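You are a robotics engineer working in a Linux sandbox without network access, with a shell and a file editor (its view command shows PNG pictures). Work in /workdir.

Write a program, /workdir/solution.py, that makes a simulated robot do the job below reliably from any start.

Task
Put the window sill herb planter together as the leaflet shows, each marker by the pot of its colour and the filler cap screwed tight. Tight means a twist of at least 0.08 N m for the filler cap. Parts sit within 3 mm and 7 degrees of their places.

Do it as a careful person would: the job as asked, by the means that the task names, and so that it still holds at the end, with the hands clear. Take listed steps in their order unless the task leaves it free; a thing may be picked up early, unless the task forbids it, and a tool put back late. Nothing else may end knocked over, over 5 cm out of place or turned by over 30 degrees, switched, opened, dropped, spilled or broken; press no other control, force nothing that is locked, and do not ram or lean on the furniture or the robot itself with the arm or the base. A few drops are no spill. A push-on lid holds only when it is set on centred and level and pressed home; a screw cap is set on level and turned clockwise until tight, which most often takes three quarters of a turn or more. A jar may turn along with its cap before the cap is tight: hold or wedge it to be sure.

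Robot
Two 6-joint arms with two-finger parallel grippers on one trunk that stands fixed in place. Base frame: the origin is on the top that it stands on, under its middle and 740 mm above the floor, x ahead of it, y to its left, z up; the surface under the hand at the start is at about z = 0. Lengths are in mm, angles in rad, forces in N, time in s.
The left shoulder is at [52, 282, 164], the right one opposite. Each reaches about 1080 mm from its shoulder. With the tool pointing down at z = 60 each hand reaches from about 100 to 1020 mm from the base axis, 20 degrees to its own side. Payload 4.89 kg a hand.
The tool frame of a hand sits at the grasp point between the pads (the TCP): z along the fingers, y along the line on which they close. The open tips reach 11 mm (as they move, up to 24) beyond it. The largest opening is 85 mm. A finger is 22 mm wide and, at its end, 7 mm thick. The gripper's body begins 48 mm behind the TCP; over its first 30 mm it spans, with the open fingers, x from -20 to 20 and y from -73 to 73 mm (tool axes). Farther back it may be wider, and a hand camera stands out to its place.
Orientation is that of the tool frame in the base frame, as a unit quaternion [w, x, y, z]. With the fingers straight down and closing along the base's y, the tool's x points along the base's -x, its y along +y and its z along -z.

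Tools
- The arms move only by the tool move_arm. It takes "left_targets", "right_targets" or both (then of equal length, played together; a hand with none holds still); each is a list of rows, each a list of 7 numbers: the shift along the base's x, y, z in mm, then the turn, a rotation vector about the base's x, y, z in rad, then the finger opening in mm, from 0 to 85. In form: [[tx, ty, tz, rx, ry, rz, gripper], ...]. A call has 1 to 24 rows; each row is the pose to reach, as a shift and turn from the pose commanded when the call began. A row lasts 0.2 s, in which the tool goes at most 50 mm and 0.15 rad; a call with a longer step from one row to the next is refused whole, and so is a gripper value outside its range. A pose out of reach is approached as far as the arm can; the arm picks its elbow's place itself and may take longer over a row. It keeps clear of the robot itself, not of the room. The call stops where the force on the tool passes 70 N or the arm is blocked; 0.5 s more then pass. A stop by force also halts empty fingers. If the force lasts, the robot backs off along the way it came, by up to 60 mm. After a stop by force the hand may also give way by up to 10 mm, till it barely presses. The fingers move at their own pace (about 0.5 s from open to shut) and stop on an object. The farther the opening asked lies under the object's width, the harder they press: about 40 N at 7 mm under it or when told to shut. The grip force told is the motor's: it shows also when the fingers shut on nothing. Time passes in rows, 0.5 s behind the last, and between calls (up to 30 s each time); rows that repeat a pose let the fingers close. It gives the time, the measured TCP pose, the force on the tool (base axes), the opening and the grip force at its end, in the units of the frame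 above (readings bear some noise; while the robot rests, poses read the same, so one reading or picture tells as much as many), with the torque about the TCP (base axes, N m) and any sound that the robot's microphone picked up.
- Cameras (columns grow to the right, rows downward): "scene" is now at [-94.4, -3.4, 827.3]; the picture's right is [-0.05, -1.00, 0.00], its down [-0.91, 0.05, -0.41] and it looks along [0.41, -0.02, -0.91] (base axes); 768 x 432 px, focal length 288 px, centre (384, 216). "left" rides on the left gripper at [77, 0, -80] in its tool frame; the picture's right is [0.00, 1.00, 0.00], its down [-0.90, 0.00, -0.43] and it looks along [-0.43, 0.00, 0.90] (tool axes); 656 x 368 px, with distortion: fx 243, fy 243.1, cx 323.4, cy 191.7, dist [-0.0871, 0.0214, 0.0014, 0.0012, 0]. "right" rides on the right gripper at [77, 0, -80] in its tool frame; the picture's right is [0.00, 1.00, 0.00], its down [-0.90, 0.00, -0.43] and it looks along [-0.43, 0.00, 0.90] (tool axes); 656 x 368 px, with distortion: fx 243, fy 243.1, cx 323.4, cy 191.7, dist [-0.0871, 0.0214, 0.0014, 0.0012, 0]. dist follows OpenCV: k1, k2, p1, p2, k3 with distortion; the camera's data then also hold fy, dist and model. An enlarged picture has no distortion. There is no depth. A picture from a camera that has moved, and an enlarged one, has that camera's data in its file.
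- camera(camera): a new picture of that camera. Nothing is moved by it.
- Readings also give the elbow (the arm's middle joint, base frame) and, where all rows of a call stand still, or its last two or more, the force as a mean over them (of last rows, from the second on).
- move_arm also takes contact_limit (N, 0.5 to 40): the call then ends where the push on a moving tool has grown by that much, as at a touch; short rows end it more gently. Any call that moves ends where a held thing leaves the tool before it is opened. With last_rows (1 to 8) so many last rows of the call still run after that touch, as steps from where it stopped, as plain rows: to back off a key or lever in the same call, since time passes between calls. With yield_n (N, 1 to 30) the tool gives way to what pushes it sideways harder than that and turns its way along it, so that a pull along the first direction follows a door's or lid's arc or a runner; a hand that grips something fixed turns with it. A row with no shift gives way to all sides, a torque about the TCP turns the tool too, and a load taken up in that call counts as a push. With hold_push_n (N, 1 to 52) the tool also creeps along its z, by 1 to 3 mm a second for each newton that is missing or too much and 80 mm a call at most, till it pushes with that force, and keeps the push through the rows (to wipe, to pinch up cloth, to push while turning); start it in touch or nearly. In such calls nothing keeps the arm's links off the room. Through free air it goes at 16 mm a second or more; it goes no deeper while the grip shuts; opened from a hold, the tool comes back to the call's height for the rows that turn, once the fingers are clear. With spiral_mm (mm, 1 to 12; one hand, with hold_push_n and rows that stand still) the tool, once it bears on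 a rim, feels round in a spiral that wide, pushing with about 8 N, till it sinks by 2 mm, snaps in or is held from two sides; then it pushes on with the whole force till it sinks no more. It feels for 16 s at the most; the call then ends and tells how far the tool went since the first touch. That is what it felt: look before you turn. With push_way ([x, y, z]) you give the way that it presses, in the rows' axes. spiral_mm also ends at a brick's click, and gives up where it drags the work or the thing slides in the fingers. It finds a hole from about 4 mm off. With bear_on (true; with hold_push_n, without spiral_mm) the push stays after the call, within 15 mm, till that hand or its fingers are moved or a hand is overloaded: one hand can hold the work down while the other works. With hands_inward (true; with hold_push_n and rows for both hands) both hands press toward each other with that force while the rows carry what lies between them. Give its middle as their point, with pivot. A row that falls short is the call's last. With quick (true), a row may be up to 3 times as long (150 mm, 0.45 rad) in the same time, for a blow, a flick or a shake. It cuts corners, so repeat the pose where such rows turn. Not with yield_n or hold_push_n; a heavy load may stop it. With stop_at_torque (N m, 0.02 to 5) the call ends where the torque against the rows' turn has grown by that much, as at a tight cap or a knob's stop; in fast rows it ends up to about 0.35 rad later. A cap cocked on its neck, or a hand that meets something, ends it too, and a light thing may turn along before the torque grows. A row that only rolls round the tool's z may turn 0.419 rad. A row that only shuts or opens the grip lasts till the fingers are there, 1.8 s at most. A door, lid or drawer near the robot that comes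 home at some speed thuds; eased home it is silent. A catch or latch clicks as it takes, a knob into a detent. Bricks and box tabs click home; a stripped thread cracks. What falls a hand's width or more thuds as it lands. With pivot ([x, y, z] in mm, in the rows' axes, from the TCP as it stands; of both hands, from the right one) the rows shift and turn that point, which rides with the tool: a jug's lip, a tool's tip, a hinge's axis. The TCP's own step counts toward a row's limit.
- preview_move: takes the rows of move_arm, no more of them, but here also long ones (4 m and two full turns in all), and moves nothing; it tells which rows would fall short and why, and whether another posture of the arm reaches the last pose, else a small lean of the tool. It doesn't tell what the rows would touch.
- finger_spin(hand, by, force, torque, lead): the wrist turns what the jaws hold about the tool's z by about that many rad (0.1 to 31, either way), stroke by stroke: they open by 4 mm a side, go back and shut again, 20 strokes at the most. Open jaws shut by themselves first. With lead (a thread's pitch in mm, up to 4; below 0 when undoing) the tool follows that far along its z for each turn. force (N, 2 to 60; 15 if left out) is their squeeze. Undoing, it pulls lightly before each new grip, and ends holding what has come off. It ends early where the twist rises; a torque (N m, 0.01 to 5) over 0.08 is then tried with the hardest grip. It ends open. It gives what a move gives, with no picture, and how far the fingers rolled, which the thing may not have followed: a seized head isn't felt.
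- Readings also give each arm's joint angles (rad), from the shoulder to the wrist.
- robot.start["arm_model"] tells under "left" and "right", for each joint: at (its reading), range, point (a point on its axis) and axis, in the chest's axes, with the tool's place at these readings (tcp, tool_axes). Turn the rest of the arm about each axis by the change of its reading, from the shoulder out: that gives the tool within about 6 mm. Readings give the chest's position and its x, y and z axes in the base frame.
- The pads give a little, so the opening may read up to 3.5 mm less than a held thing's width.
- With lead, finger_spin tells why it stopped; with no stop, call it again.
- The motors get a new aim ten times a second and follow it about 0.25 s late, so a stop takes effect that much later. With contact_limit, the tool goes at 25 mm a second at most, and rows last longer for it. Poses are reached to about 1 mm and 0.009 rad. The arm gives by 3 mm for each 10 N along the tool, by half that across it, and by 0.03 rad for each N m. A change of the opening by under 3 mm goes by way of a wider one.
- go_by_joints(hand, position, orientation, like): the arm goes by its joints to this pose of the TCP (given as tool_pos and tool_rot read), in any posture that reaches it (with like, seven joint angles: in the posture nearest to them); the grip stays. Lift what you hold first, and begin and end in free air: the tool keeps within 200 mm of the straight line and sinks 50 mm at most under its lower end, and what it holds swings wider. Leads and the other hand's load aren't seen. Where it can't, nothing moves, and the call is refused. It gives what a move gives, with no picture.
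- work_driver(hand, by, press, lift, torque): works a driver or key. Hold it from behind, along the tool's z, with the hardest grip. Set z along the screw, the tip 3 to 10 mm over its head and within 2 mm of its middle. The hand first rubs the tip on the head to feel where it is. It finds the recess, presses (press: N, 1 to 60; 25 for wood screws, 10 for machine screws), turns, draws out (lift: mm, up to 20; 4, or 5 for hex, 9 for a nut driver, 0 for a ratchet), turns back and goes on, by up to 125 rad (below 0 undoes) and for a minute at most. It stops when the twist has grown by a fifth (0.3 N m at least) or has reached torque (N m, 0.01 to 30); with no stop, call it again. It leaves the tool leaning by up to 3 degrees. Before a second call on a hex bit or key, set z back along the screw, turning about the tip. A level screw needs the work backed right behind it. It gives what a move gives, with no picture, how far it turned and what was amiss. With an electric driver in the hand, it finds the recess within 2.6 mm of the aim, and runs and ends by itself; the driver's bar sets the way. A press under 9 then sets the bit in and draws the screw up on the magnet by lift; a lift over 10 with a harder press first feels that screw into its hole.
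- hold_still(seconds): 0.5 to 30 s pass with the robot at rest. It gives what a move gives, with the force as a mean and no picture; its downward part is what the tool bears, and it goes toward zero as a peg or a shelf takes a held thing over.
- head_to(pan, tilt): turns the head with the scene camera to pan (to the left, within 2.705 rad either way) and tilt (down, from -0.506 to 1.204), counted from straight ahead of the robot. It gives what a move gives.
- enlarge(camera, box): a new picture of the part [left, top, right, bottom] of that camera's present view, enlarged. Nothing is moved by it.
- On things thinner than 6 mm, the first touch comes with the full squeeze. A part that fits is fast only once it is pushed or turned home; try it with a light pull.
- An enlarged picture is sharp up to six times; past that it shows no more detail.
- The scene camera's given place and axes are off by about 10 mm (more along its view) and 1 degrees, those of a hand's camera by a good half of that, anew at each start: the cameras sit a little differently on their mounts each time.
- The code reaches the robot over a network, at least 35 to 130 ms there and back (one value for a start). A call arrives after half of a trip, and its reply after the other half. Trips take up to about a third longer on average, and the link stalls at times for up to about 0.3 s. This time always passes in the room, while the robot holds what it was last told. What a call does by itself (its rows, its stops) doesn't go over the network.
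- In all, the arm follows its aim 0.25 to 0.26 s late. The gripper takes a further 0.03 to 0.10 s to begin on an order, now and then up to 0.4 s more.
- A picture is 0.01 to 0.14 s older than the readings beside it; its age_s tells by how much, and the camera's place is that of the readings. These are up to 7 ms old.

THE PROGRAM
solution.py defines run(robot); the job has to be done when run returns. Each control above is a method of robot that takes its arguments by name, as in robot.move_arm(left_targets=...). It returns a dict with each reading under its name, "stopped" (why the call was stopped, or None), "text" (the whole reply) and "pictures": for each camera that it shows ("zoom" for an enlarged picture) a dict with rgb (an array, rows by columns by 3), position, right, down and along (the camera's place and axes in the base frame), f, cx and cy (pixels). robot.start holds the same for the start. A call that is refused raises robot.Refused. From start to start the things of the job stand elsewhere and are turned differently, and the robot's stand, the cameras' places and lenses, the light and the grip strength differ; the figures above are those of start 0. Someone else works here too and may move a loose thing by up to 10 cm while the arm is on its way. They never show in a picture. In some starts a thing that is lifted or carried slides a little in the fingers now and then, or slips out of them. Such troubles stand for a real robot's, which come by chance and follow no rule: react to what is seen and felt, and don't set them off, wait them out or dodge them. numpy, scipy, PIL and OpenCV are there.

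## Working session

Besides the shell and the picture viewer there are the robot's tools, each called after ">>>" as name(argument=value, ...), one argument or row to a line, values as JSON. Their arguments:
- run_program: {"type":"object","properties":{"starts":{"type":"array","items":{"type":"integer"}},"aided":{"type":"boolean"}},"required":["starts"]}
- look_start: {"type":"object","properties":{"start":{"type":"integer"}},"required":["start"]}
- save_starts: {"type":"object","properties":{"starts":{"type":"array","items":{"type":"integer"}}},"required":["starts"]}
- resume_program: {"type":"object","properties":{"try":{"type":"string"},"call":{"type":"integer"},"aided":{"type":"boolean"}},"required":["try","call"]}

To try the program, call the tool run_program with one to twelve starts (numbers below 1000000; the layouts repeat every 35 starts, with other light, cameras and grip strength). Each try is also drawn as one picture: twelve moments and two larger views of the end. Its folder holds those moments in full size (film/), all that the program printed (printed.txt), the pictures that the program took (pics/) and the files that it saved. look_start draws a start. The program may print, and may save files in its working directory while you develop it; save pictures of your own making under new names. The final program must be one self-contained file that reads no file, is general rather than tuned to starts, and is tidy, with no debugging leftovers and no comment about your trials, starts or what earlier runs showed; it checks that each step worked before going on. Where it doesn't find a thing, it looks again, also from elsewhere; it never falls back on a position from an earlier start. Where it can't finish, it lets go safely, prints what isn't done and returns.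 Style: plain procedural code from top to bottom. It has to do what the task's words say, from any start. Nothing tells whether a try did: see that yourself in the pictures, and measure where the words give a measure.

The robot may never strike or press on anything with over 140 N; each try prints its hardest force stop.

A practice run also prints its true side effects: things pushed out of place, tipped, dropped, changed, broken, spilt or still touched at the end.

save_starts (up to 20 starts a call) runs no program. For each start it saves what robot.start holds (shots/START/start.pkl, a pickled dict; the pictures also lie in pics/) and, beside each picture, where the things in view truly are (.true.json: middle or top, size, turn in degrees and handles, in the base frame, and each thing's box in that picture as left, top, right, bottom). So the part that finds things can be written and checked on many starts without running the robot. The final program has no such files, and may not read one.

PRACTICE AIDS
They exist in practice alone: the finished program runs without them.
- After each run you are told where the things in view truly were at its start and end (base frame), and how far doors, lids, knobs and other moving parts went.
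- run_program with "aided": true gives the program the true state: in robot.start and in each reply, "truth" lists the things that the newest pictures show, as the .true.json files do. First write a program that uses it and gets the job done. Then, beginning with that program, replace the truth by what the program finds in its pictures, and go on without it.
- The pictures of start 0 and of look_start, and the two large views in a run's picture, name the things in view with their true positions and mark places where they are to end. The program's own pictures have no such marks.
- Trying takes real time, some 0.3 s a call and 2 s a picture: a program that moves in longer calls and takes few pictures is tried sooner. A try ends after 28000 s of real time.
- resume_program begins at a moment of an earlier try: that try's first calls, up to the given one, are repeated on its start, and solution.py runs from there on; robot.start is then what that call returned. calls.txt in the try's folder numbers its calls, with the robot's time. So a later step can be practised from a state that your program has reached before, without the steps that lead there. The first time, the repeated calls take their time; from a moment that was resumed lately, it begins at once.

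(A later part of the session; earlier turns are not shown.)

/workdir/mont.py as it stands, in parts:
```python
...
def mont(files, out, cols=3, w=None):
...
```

View /workdir/v/m1.png

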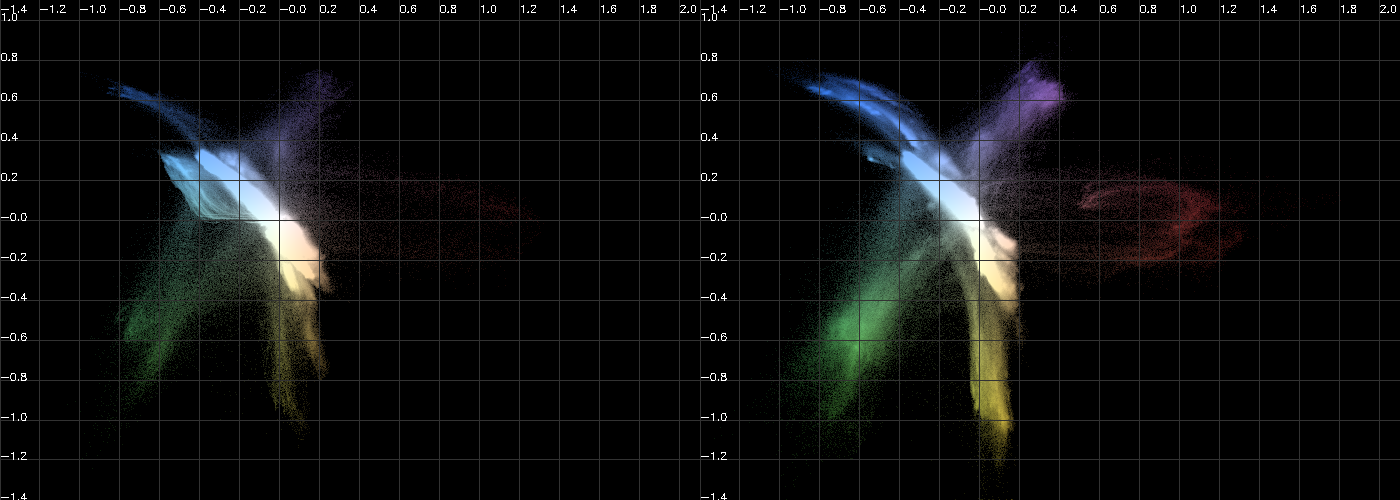

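```bash
cd /workdir && ls && cat lib0.py && cat vis0.py && cat mont.py
```

```text
cal0.pkl
lib0.py
mont.py
pics
runs
shots
solution.py
start0
t1.py
t2.py
t3.py
t4.py
t5.py
t6.py
t7.py
t8.py
v
vis0.py
import numpy as np, time, pickle
from scipy.spatial.transform import Rotation as Rot
np.set_printoptions(suppress=True,linewidth=200)
S={}
def quatR(q): return Rot.from_quat([q[1],q[2],q[3],q[0]]).as_matrix()
def down(yaw,pitch=0.0):
    return Rot.from_euler('z',yaw).as_matrix()@Rot.from_euler('y',pitch).as_matrix()@np.diag([-1.,1,-1])
def init(robot):
    S['robot']=robot; S['last']=robot.start
    S['grip']={h:(85 if robot.start[h+'_gripper_force']<3 and robot.start[h+'_width']>83 else (0 if robot.start[h+'_gripper_force']>3 else robot.start[h+'_width'])) for h in('left','right')}
    S['cmd']={h:pose(h) for h in ('left','right')}; S['n']=0; S['shots']=[]
def pose(h):
    r=S['last']; return np.array(r[h+'_tool_pos'],float),quatR(r[h+'_tool_rot'])
def show(h,r,tag=''):
    p1,R1=pose(h); p,R=S['cmd'][h]
    print(tag,h[0],'at',p1,'err',np.round(p1-p,1),np.round(Rot.from_matrix(R1@R.T).as_rotvec(),3),'w',r[h+'_width'],r[h+'_gripper_force'],'F',r[h+'_force'],'T',r[h+'_ft_torque'],r['stopped'],r.get('sound',''),'t',r['clock'])
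def goto(h,p=None,R=None,g=None,step=45,rstep=0.14,hold=0,**kw):
    if p is None: p=S['cmd'][h][0]
    p=np.array(p,float)
    if g is not None: S['grip'][h]=g
    while True:
        p0,R0=S['cmd'][h]
        if R is None: R=R0
        rv=Rot.from_matrix(R@R0.T).as_rotvec(); d=p-p0
        n=max(1,int(np.ceil(max(np.linalg.norm(d)/step,np.linalg.norm(rv)/rstep))))
        rows=[list(d*k/n)+list(rv*k/n)+[S['grip'][h]] for k in range(1,n+1)]
        rows+= [rows[-1]]*hold
        r=S['robot'].move_arm(**{h+'_targets':[[float(x) for x in row] for row in rows[:24]]},**kw)
        S['last']=r; e=np.array(rows[:24][-1])
        S['cmd'][h]=(p0+e[:3],Rot.from_rotvec(e[3:6]).as_matrix()@R0)
        show(h,r)
        extra=[l for l in r['text'].split('\n') if not l.startswith(('clock','left_','right_','chest','head','left joints','right joints'))]
        if extra: print('   ',extra)
        if r['stopped'] or np.linalg.norm(pose(h)[0]-S['cmd'][h][0])>8 or 'hold_push_n' in kw or 'yield_n' in kw:
            S['cmd'][h]=pose(h); return r
        if np.linalg.norm(pose(h)[0]-S['cmd'][h][0])>3 and np.linalg.norm(r[h+'_force'])<4: S['cmd'][h]=(pose(h)[0],S['cmd'][h][1])
        if len(rows)<=24: return r
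def snap(h,box=None,tag=''):
    r=S['robot'].enlarge(camera=h,box=box) if box else S['robot'].camera(camera=h)
    pic=list(r['pictures'].values())[0]
    S['shots'].append(dict(pic=pic,hand=h,tag=tag,pose=pose(h) if h!='scene' else None))
    return pic
def dump(): pickle.dump(S['shots'],open('shots.pkl','wb'))
def tip(w): return np.sqrt(57.5**2-(w/2-5.5)**2)-33
def fine(h,p,R=None,tol=0.35):
    p=np.array(p,float); goto(h,p,R)
    for i in range(3):
        e=p-pose(h)[0]
        if np.abs(e[:2]).max()<tol: break
        goto(h,S['cmd'][h][0]+e)
def at(l,u,v): 
    c,s=np.cos(l[2]),np.sin(l[2]); return np.array([l[0]+c*u-s*v,l[1]+s*u+c*v])
def truth(name):
    return [t for t in S['robot'].camera(camera='scene')['truth'] if name in t['name']]
FULL=[60,0,596,300]

def say(h,r):
    S['last']=r; S['cmd'][h]=pose(h); show(h,r)
    print('   ',[l for l in r['text'].split('\n') if not l.startswith(('clock','left_','right_','chest','head','left joints','right joints'))])
def tr_(n):
    for t in truth(n): print('TRUE',{k:v for k,v in t.items() if k not in('box','size')})
def side(h,tag):
    goto(h,[300,-20 if h=='right' else 20,300],down(0)); goto(h,[260,0,380],down(0,0.9)); snap('scene',[320,70,448,142],tag); goto(h,[300,0,300],down(0))
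def dz(h,z,**kw): return goto(h,S['cmd'][h][0]+[0,0,z-pose(h)[0][2]],**kw)
import numpy as np, cv2, pickle
from scipy.spatial.transform import Rotation as Rot
from scipy.optimize import least_squares
from scipy.ndimage import map_coordinates
np.set_printoptions(suppress=True,linewidth=200,precision=3)
def camR(pic):
    R=np.array([pic['right'],pic['down'],pic['along']],float).T
    u,_,vt=np.linalg.svd(R); return u@vt
def corrected(pic,c):
    R=camR(pic); return np.array(pic['position'])+R@c[:3], R@Rot.from_rotvec(c[3:]).as_matrix()
def proj(pic,c,P):
    p,R=corrected(pic,c); q=(P-p)@R
    return np.stack([pic['f']*q[...,0]/q[...,2]+pic['cx']-0.5,pic['f']*q[...,1]/q[...,2]+pic['cy']-0.5],-1)
def back(pic,c,uv,z):
    p,R=corrected(pic,c); uv=np.asarray(uv,float)
    d=np.stack([(uv[...,0]+0.5-pic['cx'])/pic['f'],(uv[...,1]+0.5-pic['cy'])/pic['f'],np.ones(uv.shape[:-1])],-1)@R.T
    return p+d*((z-p[2])/d[...,2])[...,None]
def rectify(pic,c,z,x0,y0,yaw,w,h,s):
    u,v=np.meshgrid((np.arange(int(w*s))+.5)/s-w/2,h/2-(np.arange(int(h*s))+.5)/s)
    P=np.stack([x0+u*np.cos(yaw)-v*np.sin(yaw),y0+u*np.sin(yaw)+v*np.cos(yaw),np.full(u.shape,z)],-1)
    uv=proj(pic,c,P).astype(np.float32)
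    return cv2.remap(pic['rgb'],uv[...,0],uv[...,1],cv2.INTER_CUBIC)
def grid(im,w,h,s,st=10):
    im=im.copy()
    for u in np.arange(-int(w/2/st)*st,w/2,st): 
        x=int((u+w/2)*s); cv2.line(im,(x,0),(x,12 if u%50 else 24),(255,0,255),1); 
        if u%(2*st)==0: cv2.putText(im,str(int(u)),(x+2,24),0,0.4,(255,255,0),1)
    for v in np.arange(-int(h/2/st)*st,h/2,st):
        y=int((h/2-v)*s); cv2.line(im,(0,y),(12,y),(255,0,255),1); cv2.putText(im,str(int(v)),(14,y+4),0,0.4,(255,255,0),1)
    return im
def save(f,im): cv2.imwrite(f,im[...,::-1])
import sys, cv2, numpy as np
def mont(files, out, cols=3, w=None):
    ims=[cv2.imread(f) if isinstance(f,str) else f for f in files]
    if w: ims=[cv2.resize(i,(w,int(i.shape[0]*w/i.shape[1])),interpolation=cv2.INTER_AREA) for i in ims]
    H=max(i.shape[0] for i in ims); W=max(i.shape[1] for i in ims)
    rows=(len(ims)+cols-1)//cols
    M=np.zeros((rows*H,cols*W,3),np.uint8)
    for k,i in enumerate(ims):
        M[k//cols*H:k//cols*H+i.shape[0],k%cols*W:k%cols*W+i.shape[1]]=i
    cv2.imwrite(out,M)
if __name__=="__main__":
    mont(sys.argv[4:],sys.argv[1],int(sys.argv[2]),int(sys.argv[3]) or None)
```

```bash
cd /workdir && cat t2.py t3.py; ls runs; python3 -c "
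import json
d=json.load(open('shots/0/'+[f for f in __import__('os').listdir('shots/0') if f.endswith('true.json')][0])) if any(f.endswith('true.json') for f in __import__('os').listdir('shots/0')) else None
print(d)
"; ls shots/0 shots/0/pics
```

```text
from vis0 import *
sh=pickle.load(open('runs/004_start0/shots.pkl','rb'))
views=[s for s in sh if s['tag'].startswith('lid')]
def circ(cx,cy,r,n):
    a=np.arange(n)*2*np.pi/n; d=np.stack([np.cos(a),np.sin(a)],1); return np.array([cx,cy])+r*d,-d
def rect(cx,cy,w,h,nw,nh,sg,m=0.85):
    P=[];N=[]
    for s in(-1,1):
        for t in np.linspace(-m,m,nw): P.append([cx+t*w/2,cy+s*h/2]);N.append([0,s*sg])
        for t in np.linspace(-m,m,nh)*(1 if nh>2 else .3): P.append([cx+s*w/2,cy+t*h/2]);N.append([s*sg,0])
    return np.array(P),np.array(N,float)
def model(g):
    L,W,x1,x2,x3,hy,hr,sy,sw,shh,gx,gy,gr,s1,s2,s3=g
    parts=[rect(0,0,L,W,50,20,1,.95)]+[circ(x,hy,hr,36) for x in(x1,x2,x3)]+[rect(x,sy,sw,shh,6,2,-1,.7) for x in(s1,s2,s3)]+[circ(gx,gy,gr,24)]
    return np.vstack([p[0] for p in parts]),np.vstack([p[1] for p in parts])
def world(P,l):
    c,s=np.cos(l[2]),np.sin(l[2]); return np.stack([l[0]+c*P[:,0]-s*P[:,1],l[1]+s*P[:,0]+c*P[:,1],np.full(len(P),l[3])],1)
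def edges(v,c,l,g,rng):
    P,N=model(g); pic=v['pic']
    uv=proj(pic,c,world(P,l)); T=np.stack([-N[:,1],N[:,0]],1)
    t=proj(pic,c,world(P+T*.1,l))-uv; n=np.stack([-t[:,1],t[:,0]],1); n/=np.linalg.norm(n,axis=1)[:,None]
    o=proj(pic,c,world(P+N*.1,l))-uv; n*=np.sign((o*n).sum(1))[:,None]
    im=cv2.GaussianBlur(pic['rgb'][...,0].astype(np.float32),(0,0),0.8)
    s=np.arange(-rng,rng+.01,.25); Q=uv[:,None]+n[:,None]*s[None,:,None]
    pr=map_coordinates(im,[Q[...,1],Q[...,0]],order=3,cval=np.nan,mode='nearest')
    gr=-(pr[:,2:]-pr[:,:-2])*2; k=np.argmax(gr[:,1:-1],1)+1; i=np.arange(len(k))
    a,b,cc=gr[i,k-1],gr[i,k],gr[i,k+1]; off=s[k+1]+.25*np.clip(.5*(a-cc)/(a-2*b+cc-1e-9),-1,1)
    H,W=im.shape
    ok=(b>10)&(uv[:,0]>rng)&(uv[:,0]<W-rng)&(uv[:,1]>rng)&(uv[:,1]<H-rng)&(b>=a)&(b>=cc)
    return ok,uv+n*off[:,None],n
g=np.array([300,100,-106,-30,46,10,23.3,-34,12.6,4.6,112,26,8.3,-106,-30,46.])
x=np.r_[219,8,np.radians(86),11,np.zeros(12),g]
def cam(x,v): return x[4:10] if v['hand']=='right' else x[10:16]
for it,rng in enumerate([14,14,8,4,2,2,2]):
    E=[edges(v,cam(x,v),x[:4],x[16:],rng) for v in views]
    def res(x,split=False):
        P=world(model(x[16:])[0],x[:4])
        r=[((proj(v['pic'],cam(x,v),P)-e[1])*e[2]).sum(1)[e[0]] for v,e in zip(views,E)]
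        if split: return r
        return np.concatenate(r+[(x[16:]-g)*(30 if it<3 else 0.001)])
    x=least_squares(res,x,loss='cauchy',f_scale=max(.3,rng/8),x_scale='jac').x
    print(rng,x[:2],np.degrees(x[2]),x[3],x[4:16])
print(x[16:]); print([round(float(np.median(abs(r))),2) for r in res(x,True)])
pickle.dump(x,open('cal0.pkl','wb'))
exec(open('t2.py').read().split("g=np.array([300")[0])
x=pickle.load(open('cal0.pkl','rb'))
g=np.array([300,100,-106,-30,46,10,23.4,-34,12.8,4.4,113,26,8.4,-106,-30,46.])
for v in views:
    c=(x[4:10] if v['hand']=='right' else x[10:16]).copy(); l=x[:4].copy()
    for rng in (8,6,4,2,2):
        e=edges(v,c,l,g,rng)
        f=lambda q:((proj(v['pic'],c,world(model(g)[0],q))-e[1])*e[2]).sum(1)[e[0]]
        l=least_squares(f,l,loss='cauchy',f_scale=max(.3,rng/8),x_scale='jac').x
    l2=x[:4].copy();
    f2=lambda q:((proj(v['pic'],q,world(model(g)[0],l2))-e[1])*e[2]).sum(1)[e[0]]
    c2=least_squares(f2,c,loss='cauchy',f_scale=.3,x_scale='jac').x
    print(v['hand'],l[:2],np.degrees(l[2]).round(2),l[3].round(2),np.median(abs(f(l))).round(2),e[0].sum(),c2[:3],c2[3:]*1000,np.median(abs(f2(c2))).round(2),v['pic']['age_s'])
002_start0
003_start0
004_start0
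005_start0
006_start0
007_start0
008_start0
009_start0
010_start1
010_start13
010_start15
010_start16
010_start18
010_start3
011_start1
None
shots/0:
pics
start.pkl

shots/0/pics:
000_left.json
000_left.png
000_left.true.json
000_right.json
000_right.png
000_right.true.json
000_scene.json
000_scene.png
000_scene.true.json
```

View /workdir/start0/pics/000_scene.png

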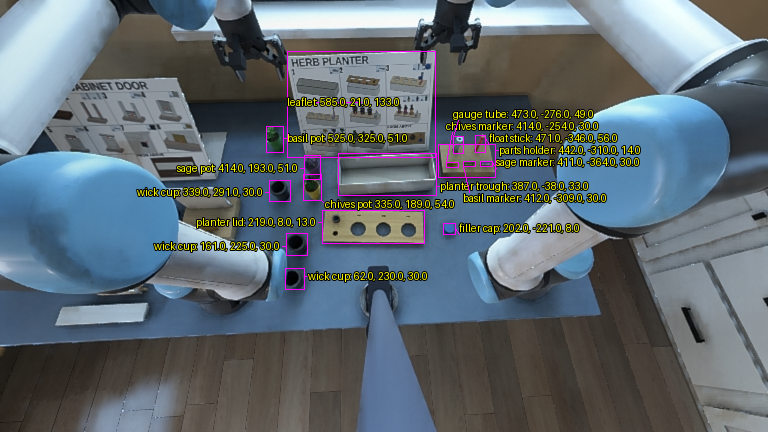

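```bash
cd /workdir && python3 -c "
import json
d=json.load(open('shots/0/pics/000_scene.true.json'))
for t in (d if isinstance(d,list) else d.get('things',d)): print(t)
"; cat runs/010_start1/calls.txt; ls runs/010_start1 runs/010_start1/pics; ls v | head -80
```

```text
{'name': 'planter trough', 'centre': [387.0, -38.0, 33.0], 'size': [300.0, 100.0, 66.0], 'yaw': -89.0, 'tilt': 0, 'foot_top_z': [0.0, 66.0], 'box': [338, 153, 436, 195]}
{'name': 'planter lid', 'centre': [219.0, 8.0, 13.0], 'size': [300.0, 100.0, 25.0], 'yaw': 86.0, 'tilt': 0, 'foot_top_z': [0.0, 25.0], 'box': [322, 210, 424, 243]}
{'name': 'wick cup', 'centre': [161.0, 225.0, 30.0], 'size': [52.0, 52.0, 59.0], 'yaw': -105.0, 'tilt': 0, 'foot_top_z': [0.0, 59.0], 'box': [286, 233, 307, 255]}
{'name': 'basil pot', 'centre': [525.0, 325.0, 51.0], 'size': [46.0, 46.0, 102.0], 'yaw': 157.0, 'tilt': 0, 'foot_top_z': [0.0, 102.0], 'box': [266, 126, 283, 152]}
{'name': 'basil marker', 'centre': [412.0, -309.0, 30.0], 'size': [34.0, 4.0, 40.0], 'yaw': -92.0, 'tilt': 0, 'foot_top_z': [10.0, 50.0], 'box': [463, 161, 475, 166]}
{'name': 'wick cup', 'centre': [339.0, 291.0, 30.0], 'size': [52.0, 52.0, 59.0], 'yaw': -142.0, 'tilt': 0, 'foot_top_z': [0.0, 59.0], 'box': [269, 180, 290, 201]}
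{'name': 'sage pot', 'centre': [414.0, 193.0, 51.0], 'size': [46.0, 46.0, 102.0], 'yaw': -56.0, 'tilt': 0, 'foot_top_z': [0.0, 102.0], 'box': [304, 155, 320, 179]}
{'name': 'sage marker', 'centre': [411.0, -364.0, 30.0], 'size': [34.0, 4.0, 40.0], 'yaw': -92.0, 'tilt': 0, 'foot_top_z': [10.0, 50.0], 'box': [480, 161, 492, 166]}
{'name': 'wick cup', 'centre': [62.0, 230.0, 30.0], 'size': [52.0, 52.0, 59.0], 'yaw': 79.0, 'tilt': 0, 'foot_top_z': [0.0, 59.0], 'box': [285, 268, 304, 289]}
{'name': 'chives pot', 'centre': [335.0, 189.0, 54.0], 'size': [46.0, 46.0, 107.0], 'yaw': -5.0, 'tilt': 0, 'foot_top_z': [0.0, 107.0], 'box': [303, 174, 321, 200]}
{'name': 'chives marker', 'centre': [414.0, -254.0, 30.0], 'size': [34.0, 4.0, 40.0], 'yaw': -92.0, 'tilt': 0, 'foot_top_z': [10.0, 50.0], 'box': [446, 162, 458, 167]}
{'name': 'gauge tube', 'centre': [473.0, -276.0, 49.0], 'size': [21.0, 20.0, 81.0], 'yaw': -92.0, 'tilt': 0, 'foot_top_z': [8.0, 89.0], 'box': [453, 136, 463, 153]}
{'name': 'float stick', 'centre': [471.0, -346.0, 56.0], 'size': [13.0, 13.0, 95.0], 'yaw': -92.0, 'tilt': 0, 'foot_top_z': [8.0, 103.0], 'box': [475, 135, 485, 152]}
{'name': 'filler cap', 'centre': [202.0, -221.0, 8.0], 'size': [32.0, 30.0, 16.0], 'yaw': -102.0, 'tilt': 0, 'foot_top_z': [0.0, 16.0], 'box': [443, 223, 455, 234]}
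{'name': 'leaflet', 'centre': [585.0, 21.0, 133.0], 'size': [420.0, 193.0, 265.0], 'yaw': -88.0, 'tilt': 0, 'foot_top_z': [0.0, 265.0], 'box': [287, 51, 435, 157]}
{'name': 'parts holder', 'centre': [442.0, -310.0, 14.0], 'size': [170.0, 110.0, 28.0], 'yaw': -92.0, 'tilt': 0, 'foot_top_z': [0.0, 28.0], 'box': [438, 144, 495, 177]}
1 1.2 s move_arm
2 4.2 s move_arm
3 4.3 s enlarge
4 4.4 s enlarge
5 4.5 s camera
6 6.5 s move_arm
7 6.6 s enlarge
8 10.8 s move_arm
9 10.9 s enlarge
10 13.3 s move_arm
11 13.4 s enlarge
12 13.5 s camera
13 16.1 s move_arm
14 16.2 s enlarge
runs/010_start1:
calls.txt
film
film.png
pics
printed.txt
shots.pkl
solution.py

runs/010_start1/pics:
000_left.json
000_left.png
000_right.json
000_right.png
000_scene.json
000_scene.png
003_zoom.json
003_zoom.png
004_zoom.json
004_zoom.png
005_scene.json
005_scene.png
007_zoom.json
007_zoom.png
010_zoom.json
010_zoom.png
012_zoom.json
012_zoom.png
013_scene.json
013_scene.png
015_zoom.json
015_zoom.png
m1.png
m2.png
```

```bash
cd /workdir && python3 -c "
import pickle,cv2
from mont import mont
sh=pickle.load(open('runs/010_start1/shots.pkl','rb'))
for s in sh: print(s['tag'],s['hand'],s['pic']['rgb'].shape,s['pic']['f'],s['pic']['position'],list(s.keys()))
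mont([s['pic']['rgb'][...,::-1].copy() for s in sh],'v/m.png',3,640)
"
```

```text
s left (373, 656, 3) 221.6 [402.2 406.3 461.6] ['pic', 'hand', 'tag', 'pose', 'truth', 'joints']
s right (373, 656, 3) 221.6 [ 398.8 -375.7  461.5] ['pic', 'hand', 'tag', 'pose', 'truth', 'joints']
s scene (432, 768, 3) 281.3 [-100.5    2.6  822.9] ['pic', 'hand', 'tag', 'pose', 'truth', 'joints']
s left (373, 656, 3) 221.6 [385.7 181.  462. ] ['pic', 'hand', 'tag', 'pose', 'truth', 'joints']
s left (373, 656, 3) 221.6 [254.6 251.1 459.2] ['pic', 'hand', 'tag', 'pose', 'truth', 'joints']
s right (373, 656, 3) 221.6 [ 330.6 -134.9  459.2] ['pic', 'hand', 'tag', 'pose', 'truth', 'joints']
s scene (432, 768, 3) 281.3 [-100.4    2.6  822.9] ['pic', 'hand', 'tag', 'pose', 'truth', 'joints']
s right (373, 656, 3) 221.6 [403.6 -80.5 462.3] ['pic', 'hand', 'tag', 'pose', 'truth', 'joints']
```

View /workdir/v/m.png

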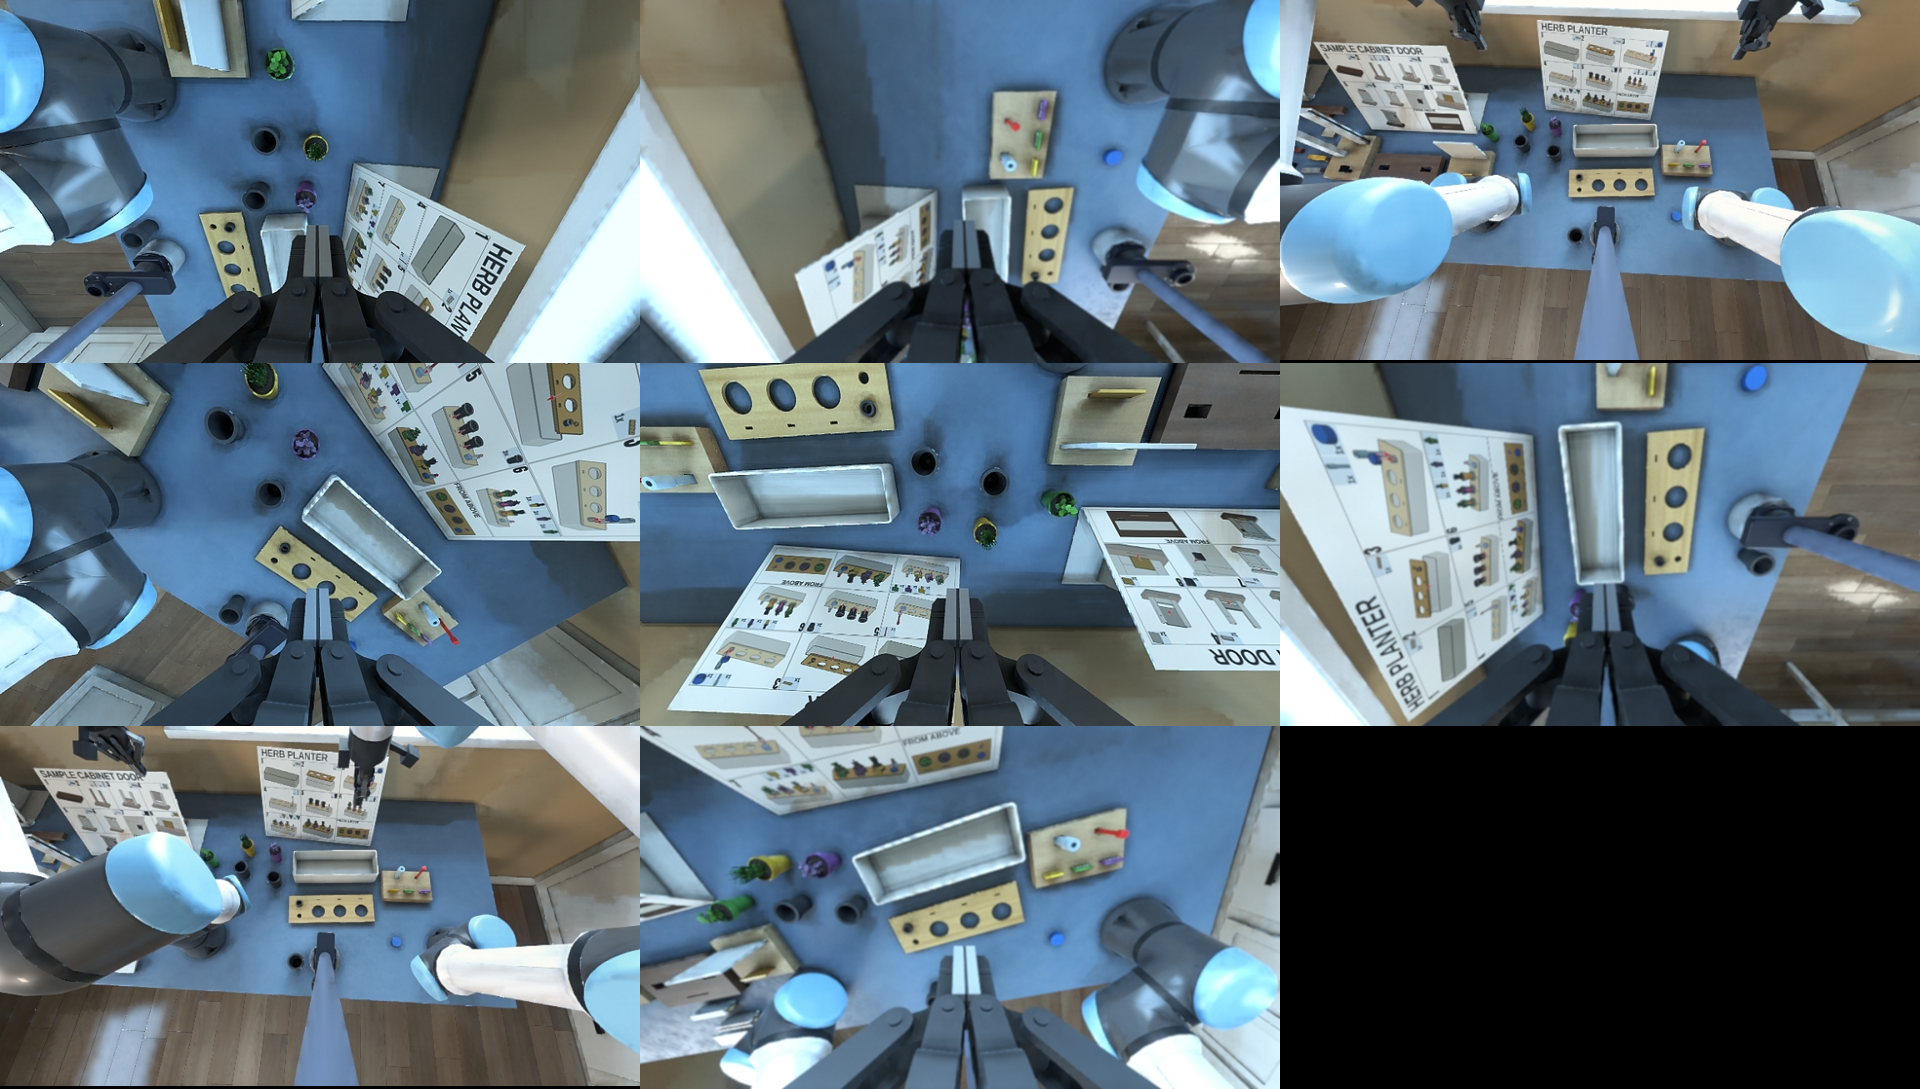

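```bash
cd /workdir && python3 -c "
import json,cv2,numpy as np
from mont import mont
ims=[]
for s in range(20):
    d=json.load(open(f'shots/{s}/pics/000_scene.true.json')); d=d if isinstance(d,list) else d['things']
    b=[t for t in d if t['name']=='leaflet'][0]['box']
    im=cv2.imread(f'shots/{s}/pics/000_scene.png')
    c=im[(b[1]+b[3])//2+5:b[3]+2,(b[0]*2+b[2])//3:b[2]+2]
    ims.append(cv2.resize(c,(400,190),interpolation=cv2.INTER_CUBIC))
mont(ims,'v/m.png',4)
"
```

```text
(no output)
```

View /workdir/v/m.png

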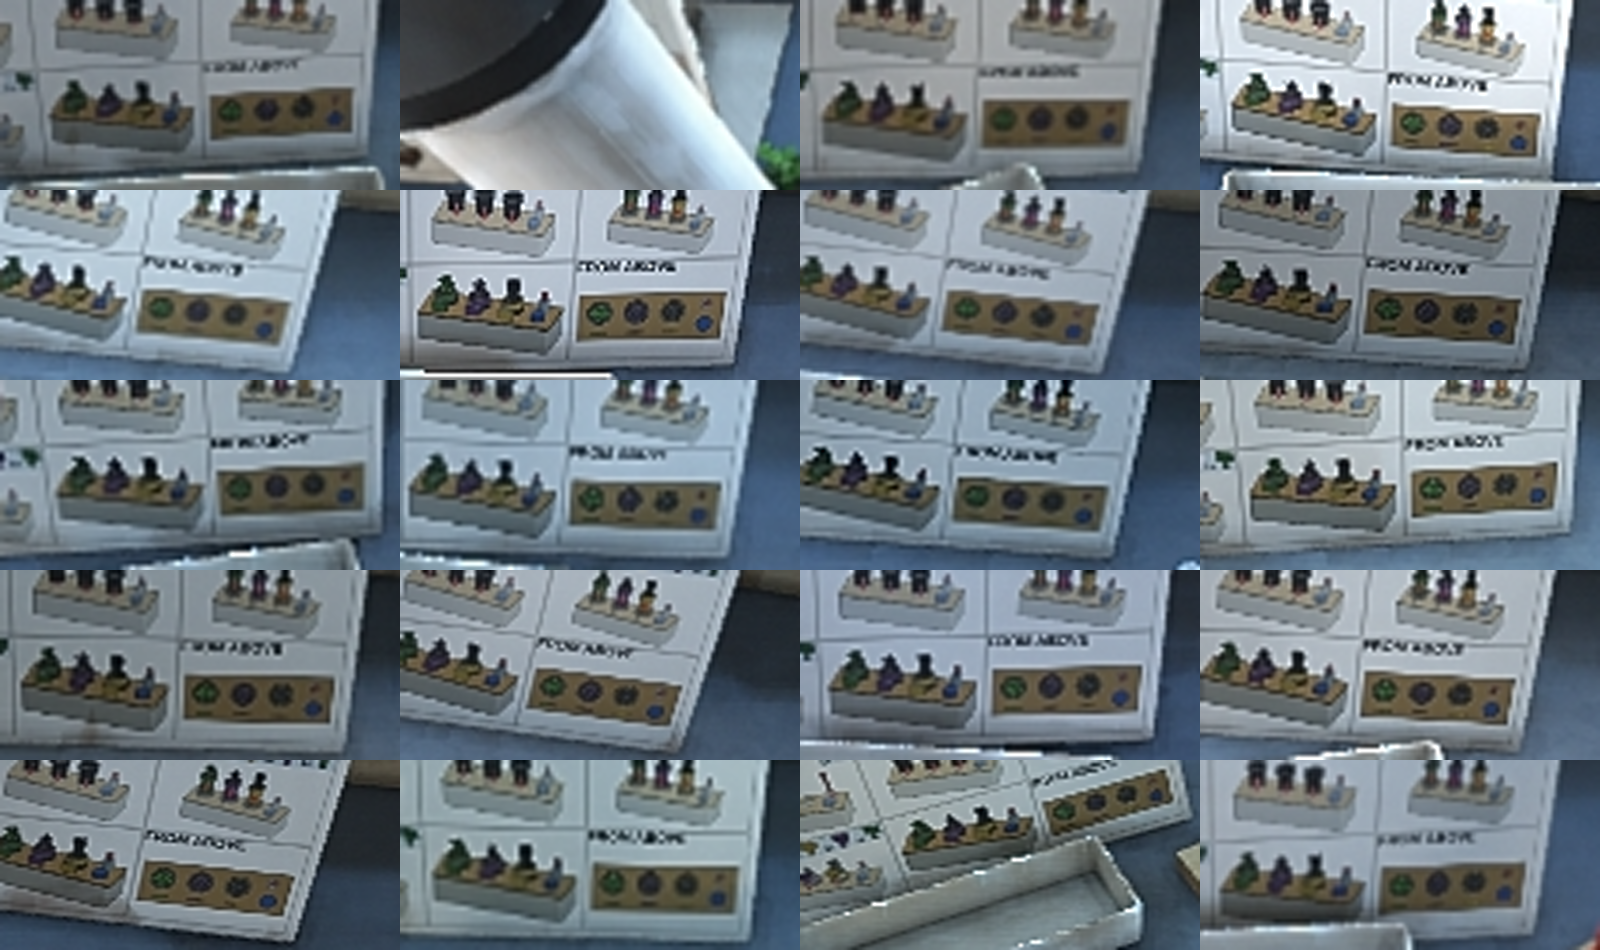

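```bash
cd /workdir && tail -n +58 runs/009_start0/solution.py | tail -50; echo ------; tail -30 runs/008_start0/solution.py; tail -5 runs/008_start0/calls.txt; tail -3 runs/009_start0/calls.txt; grep TRUE runs/008_start0/printed.txt | tail -8
```

```text
    S['last']=r; S['cmd'][h]=pose(h); show(h,r)
    print('   ',[l for l in r['text'].split('\n') if not l.startswith(('clock','left_','right_','chest','head','left joints','right joints'))])
def tr_(n):
    for t in truth(n): print('TRUE',{k:v for k,v in t.items() if k not in('box','size')})
def side(h,tag):
    goto(h,[300,-20 if h=='right' else 20,300],down(0)); goto(h,[260,0,380],down(0,0.9)); snap('scene',[320,70,448,142],tag); goto(h,[300,0,300],down(0))
def dz(h,z,**kw): return goto(h,S['cmd'][h][0]+[0,0,z-pose(h)[0][2]],**kw)
def side(h,tag):
    goto(h,[300,0,260],down(0)); goto(h,[230,0,420],down(0,0.95)); snap('scene',[320,100,448,172],tag); snap('scene',[320,60,448,200],tag); goto(h,[300,0,260],down(0))
def run(robot):
    init(robot)
    h='right'
    L=[398,-40,np.radians(-94.3)]
    goto(h,[420,-38,240],down(0)); snap(h,FULL,'lidon')
    H=[442,-310,np.radians(-91.7)]
    for name,t,z,w,zo in (('tube',at(H,-35.3,31),100,45,200),('stick',at(H,35,31),114,40,220),('marker',at(H,0,-29.5),58,30,120)):
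        R=down(0) if name!='marker' else down(H[2]+np.pi)
        goto(h,[*t,200],R,g=w); fine(h,[*t,z+25]); dz(h,z,step=10); goto(h,g=0)
        dz(h,zo,step=20); snap(h,[240,110,400,260],name+'held')
        side(h,name)
        goto(h,[*t,zo],R); fine(h,[*t,z+25]); dz(h,z,step=5,contact_limit=8); goto(h,g=w); dz(h,200)
    goto(h,[400,-400,300],down(0))
    h='left'
    for name,t,z,w,zo in (('cup',(339,291),70,75,200),('sage',(414,193),72,75,200),('chives',(335,189),72,75,200),('basil',(525,325),72,75,200)):
        R=down(0)
        goto(h,[t[0]+60,t[1],220],R,g=w); snap(h,[220,30,420,170],name)
        goto(h,[*t,170],R,g=w); snap(h,[220,90,420,260],name); fine(h,[*t,z+25]); dz(h,z,step=10); goto(h,g=0)
        dz(h,zo,step=20); snap(h,[200,110,440,290],name+'held')
        side(h,name)
        goto(h,[*t,zo],R); fine(h,[*t,z+25]); dz(h,z-3,step=5,contact_limit=5); goto(h,g=w); dz(h,200)
    dump()
------
        goto(h,S['cmd'][h][0]+e)
def at(l,u,v): 
    c,s=np.cos(l[2]),np.sin(l[2]); return np.array([l[0]+c*u-s*v,l[1]+s*u+c*v])
def truth(name):
    return [t for t in S['robot'].camera(camera='scene')['truth'] if name in t['name']]
FULL=[60,0,596,300]

def say(h,r):
    S['last']=r; S['cmd'][h]=pose(h); show(h,r)
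    print('   ',[l for l in r['text'].split('\n') if not l.startswith(('clock','left_','right_','chest','head','left joints','right joints'))])
def tr_(n):
    for t in truth(n): print('TRUE',{k:v for k,v in t.items() if k not in('box','size')})
def side(h,tag):
    goto(h,[300,-20 if h=='right' else 20,300],down(0)); goto(h,[260,0,380],down(0,0.9)); snap('scene',[320,70,448,142],tag); goto(h,[300,0,300],down(0))
def dz(h,z,**kw): return goto(h,S['cmd'][h][0]+[0,0,z-pose(h)[0][2]],**kw)
def run(robot):
    init(robot)
    h='right'
    L=[387.6,-38,np.radians(-88.7)]
    goto(h,g=55); goto(h,[398,-46,150]); goto(h,[420,-38,200],down(0))
    goto(h,[202,-221,150],g=60)
    fine(h,[202.5,-221,50]); dz(h,27,step=10); goto(h,g=0)
    goto(h,[202,-221,130]); snap(h,[240,140,400,260],'capheld')
    n=at(L,113,-18)
    goto(h,[*n,150]); fine(h,[*n,115]); snap(h,[240,140,400,260],'capheld')
    dz(h,95,step=3,contact_limit=6); tr_('cap')
    for i in range(2):
        r=robot.finger_spin(hand=h,by=9,force=20,torque=0.15,lead=3); say(h,r); tr_('cap'); tr_('trough')
    goto(h,g=50); goto(h,[*n,190]); snap(h,[220,60,440,200],'capon')
    dump()
52 116.2 s camera
53 116.3 s camera
54 117.7 s move_arm
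55 118.7 s move_arm
56 118.8 s enlarge
207 302.9 s move_arm
208 303.9 s move_arm
209 305.1 s move_arm
TRUE {'name': 'filler cap', 'centre': [373.0, -151.0, 86.0], 'yaw': -112.0, 'tilt': 0, 'foot_top_z': [78.0, 94.0]}
TRUE {'name': 'filler cap', 'centre': [372.0, -151.0, 82.0], 'yaw': 93.0, 'tilt': 0, 'foot_top_z': [74.0, 90.0]}
TRUE {'name': 'planter trough', 'centre': [387.0, -38.0, 33.0], 'yaw': -89.0, 'tilt': 0, 'foot_top_z': [0.0, 66.0]}
TRUE {'name': 'filler cap', 'centre': [372.0, -151.0, 80.0], 'yaw': -116.0, 'tilt': 0, 'foot_top_z': [72.0, 88.0]}
TRUE {'name': 'planter trough', 'centre': [398.0, -40.0, 33.0], 'yaw': -95.0, 'tilt': 0, 'foot_top_z': [0.0, 66.0]}
```

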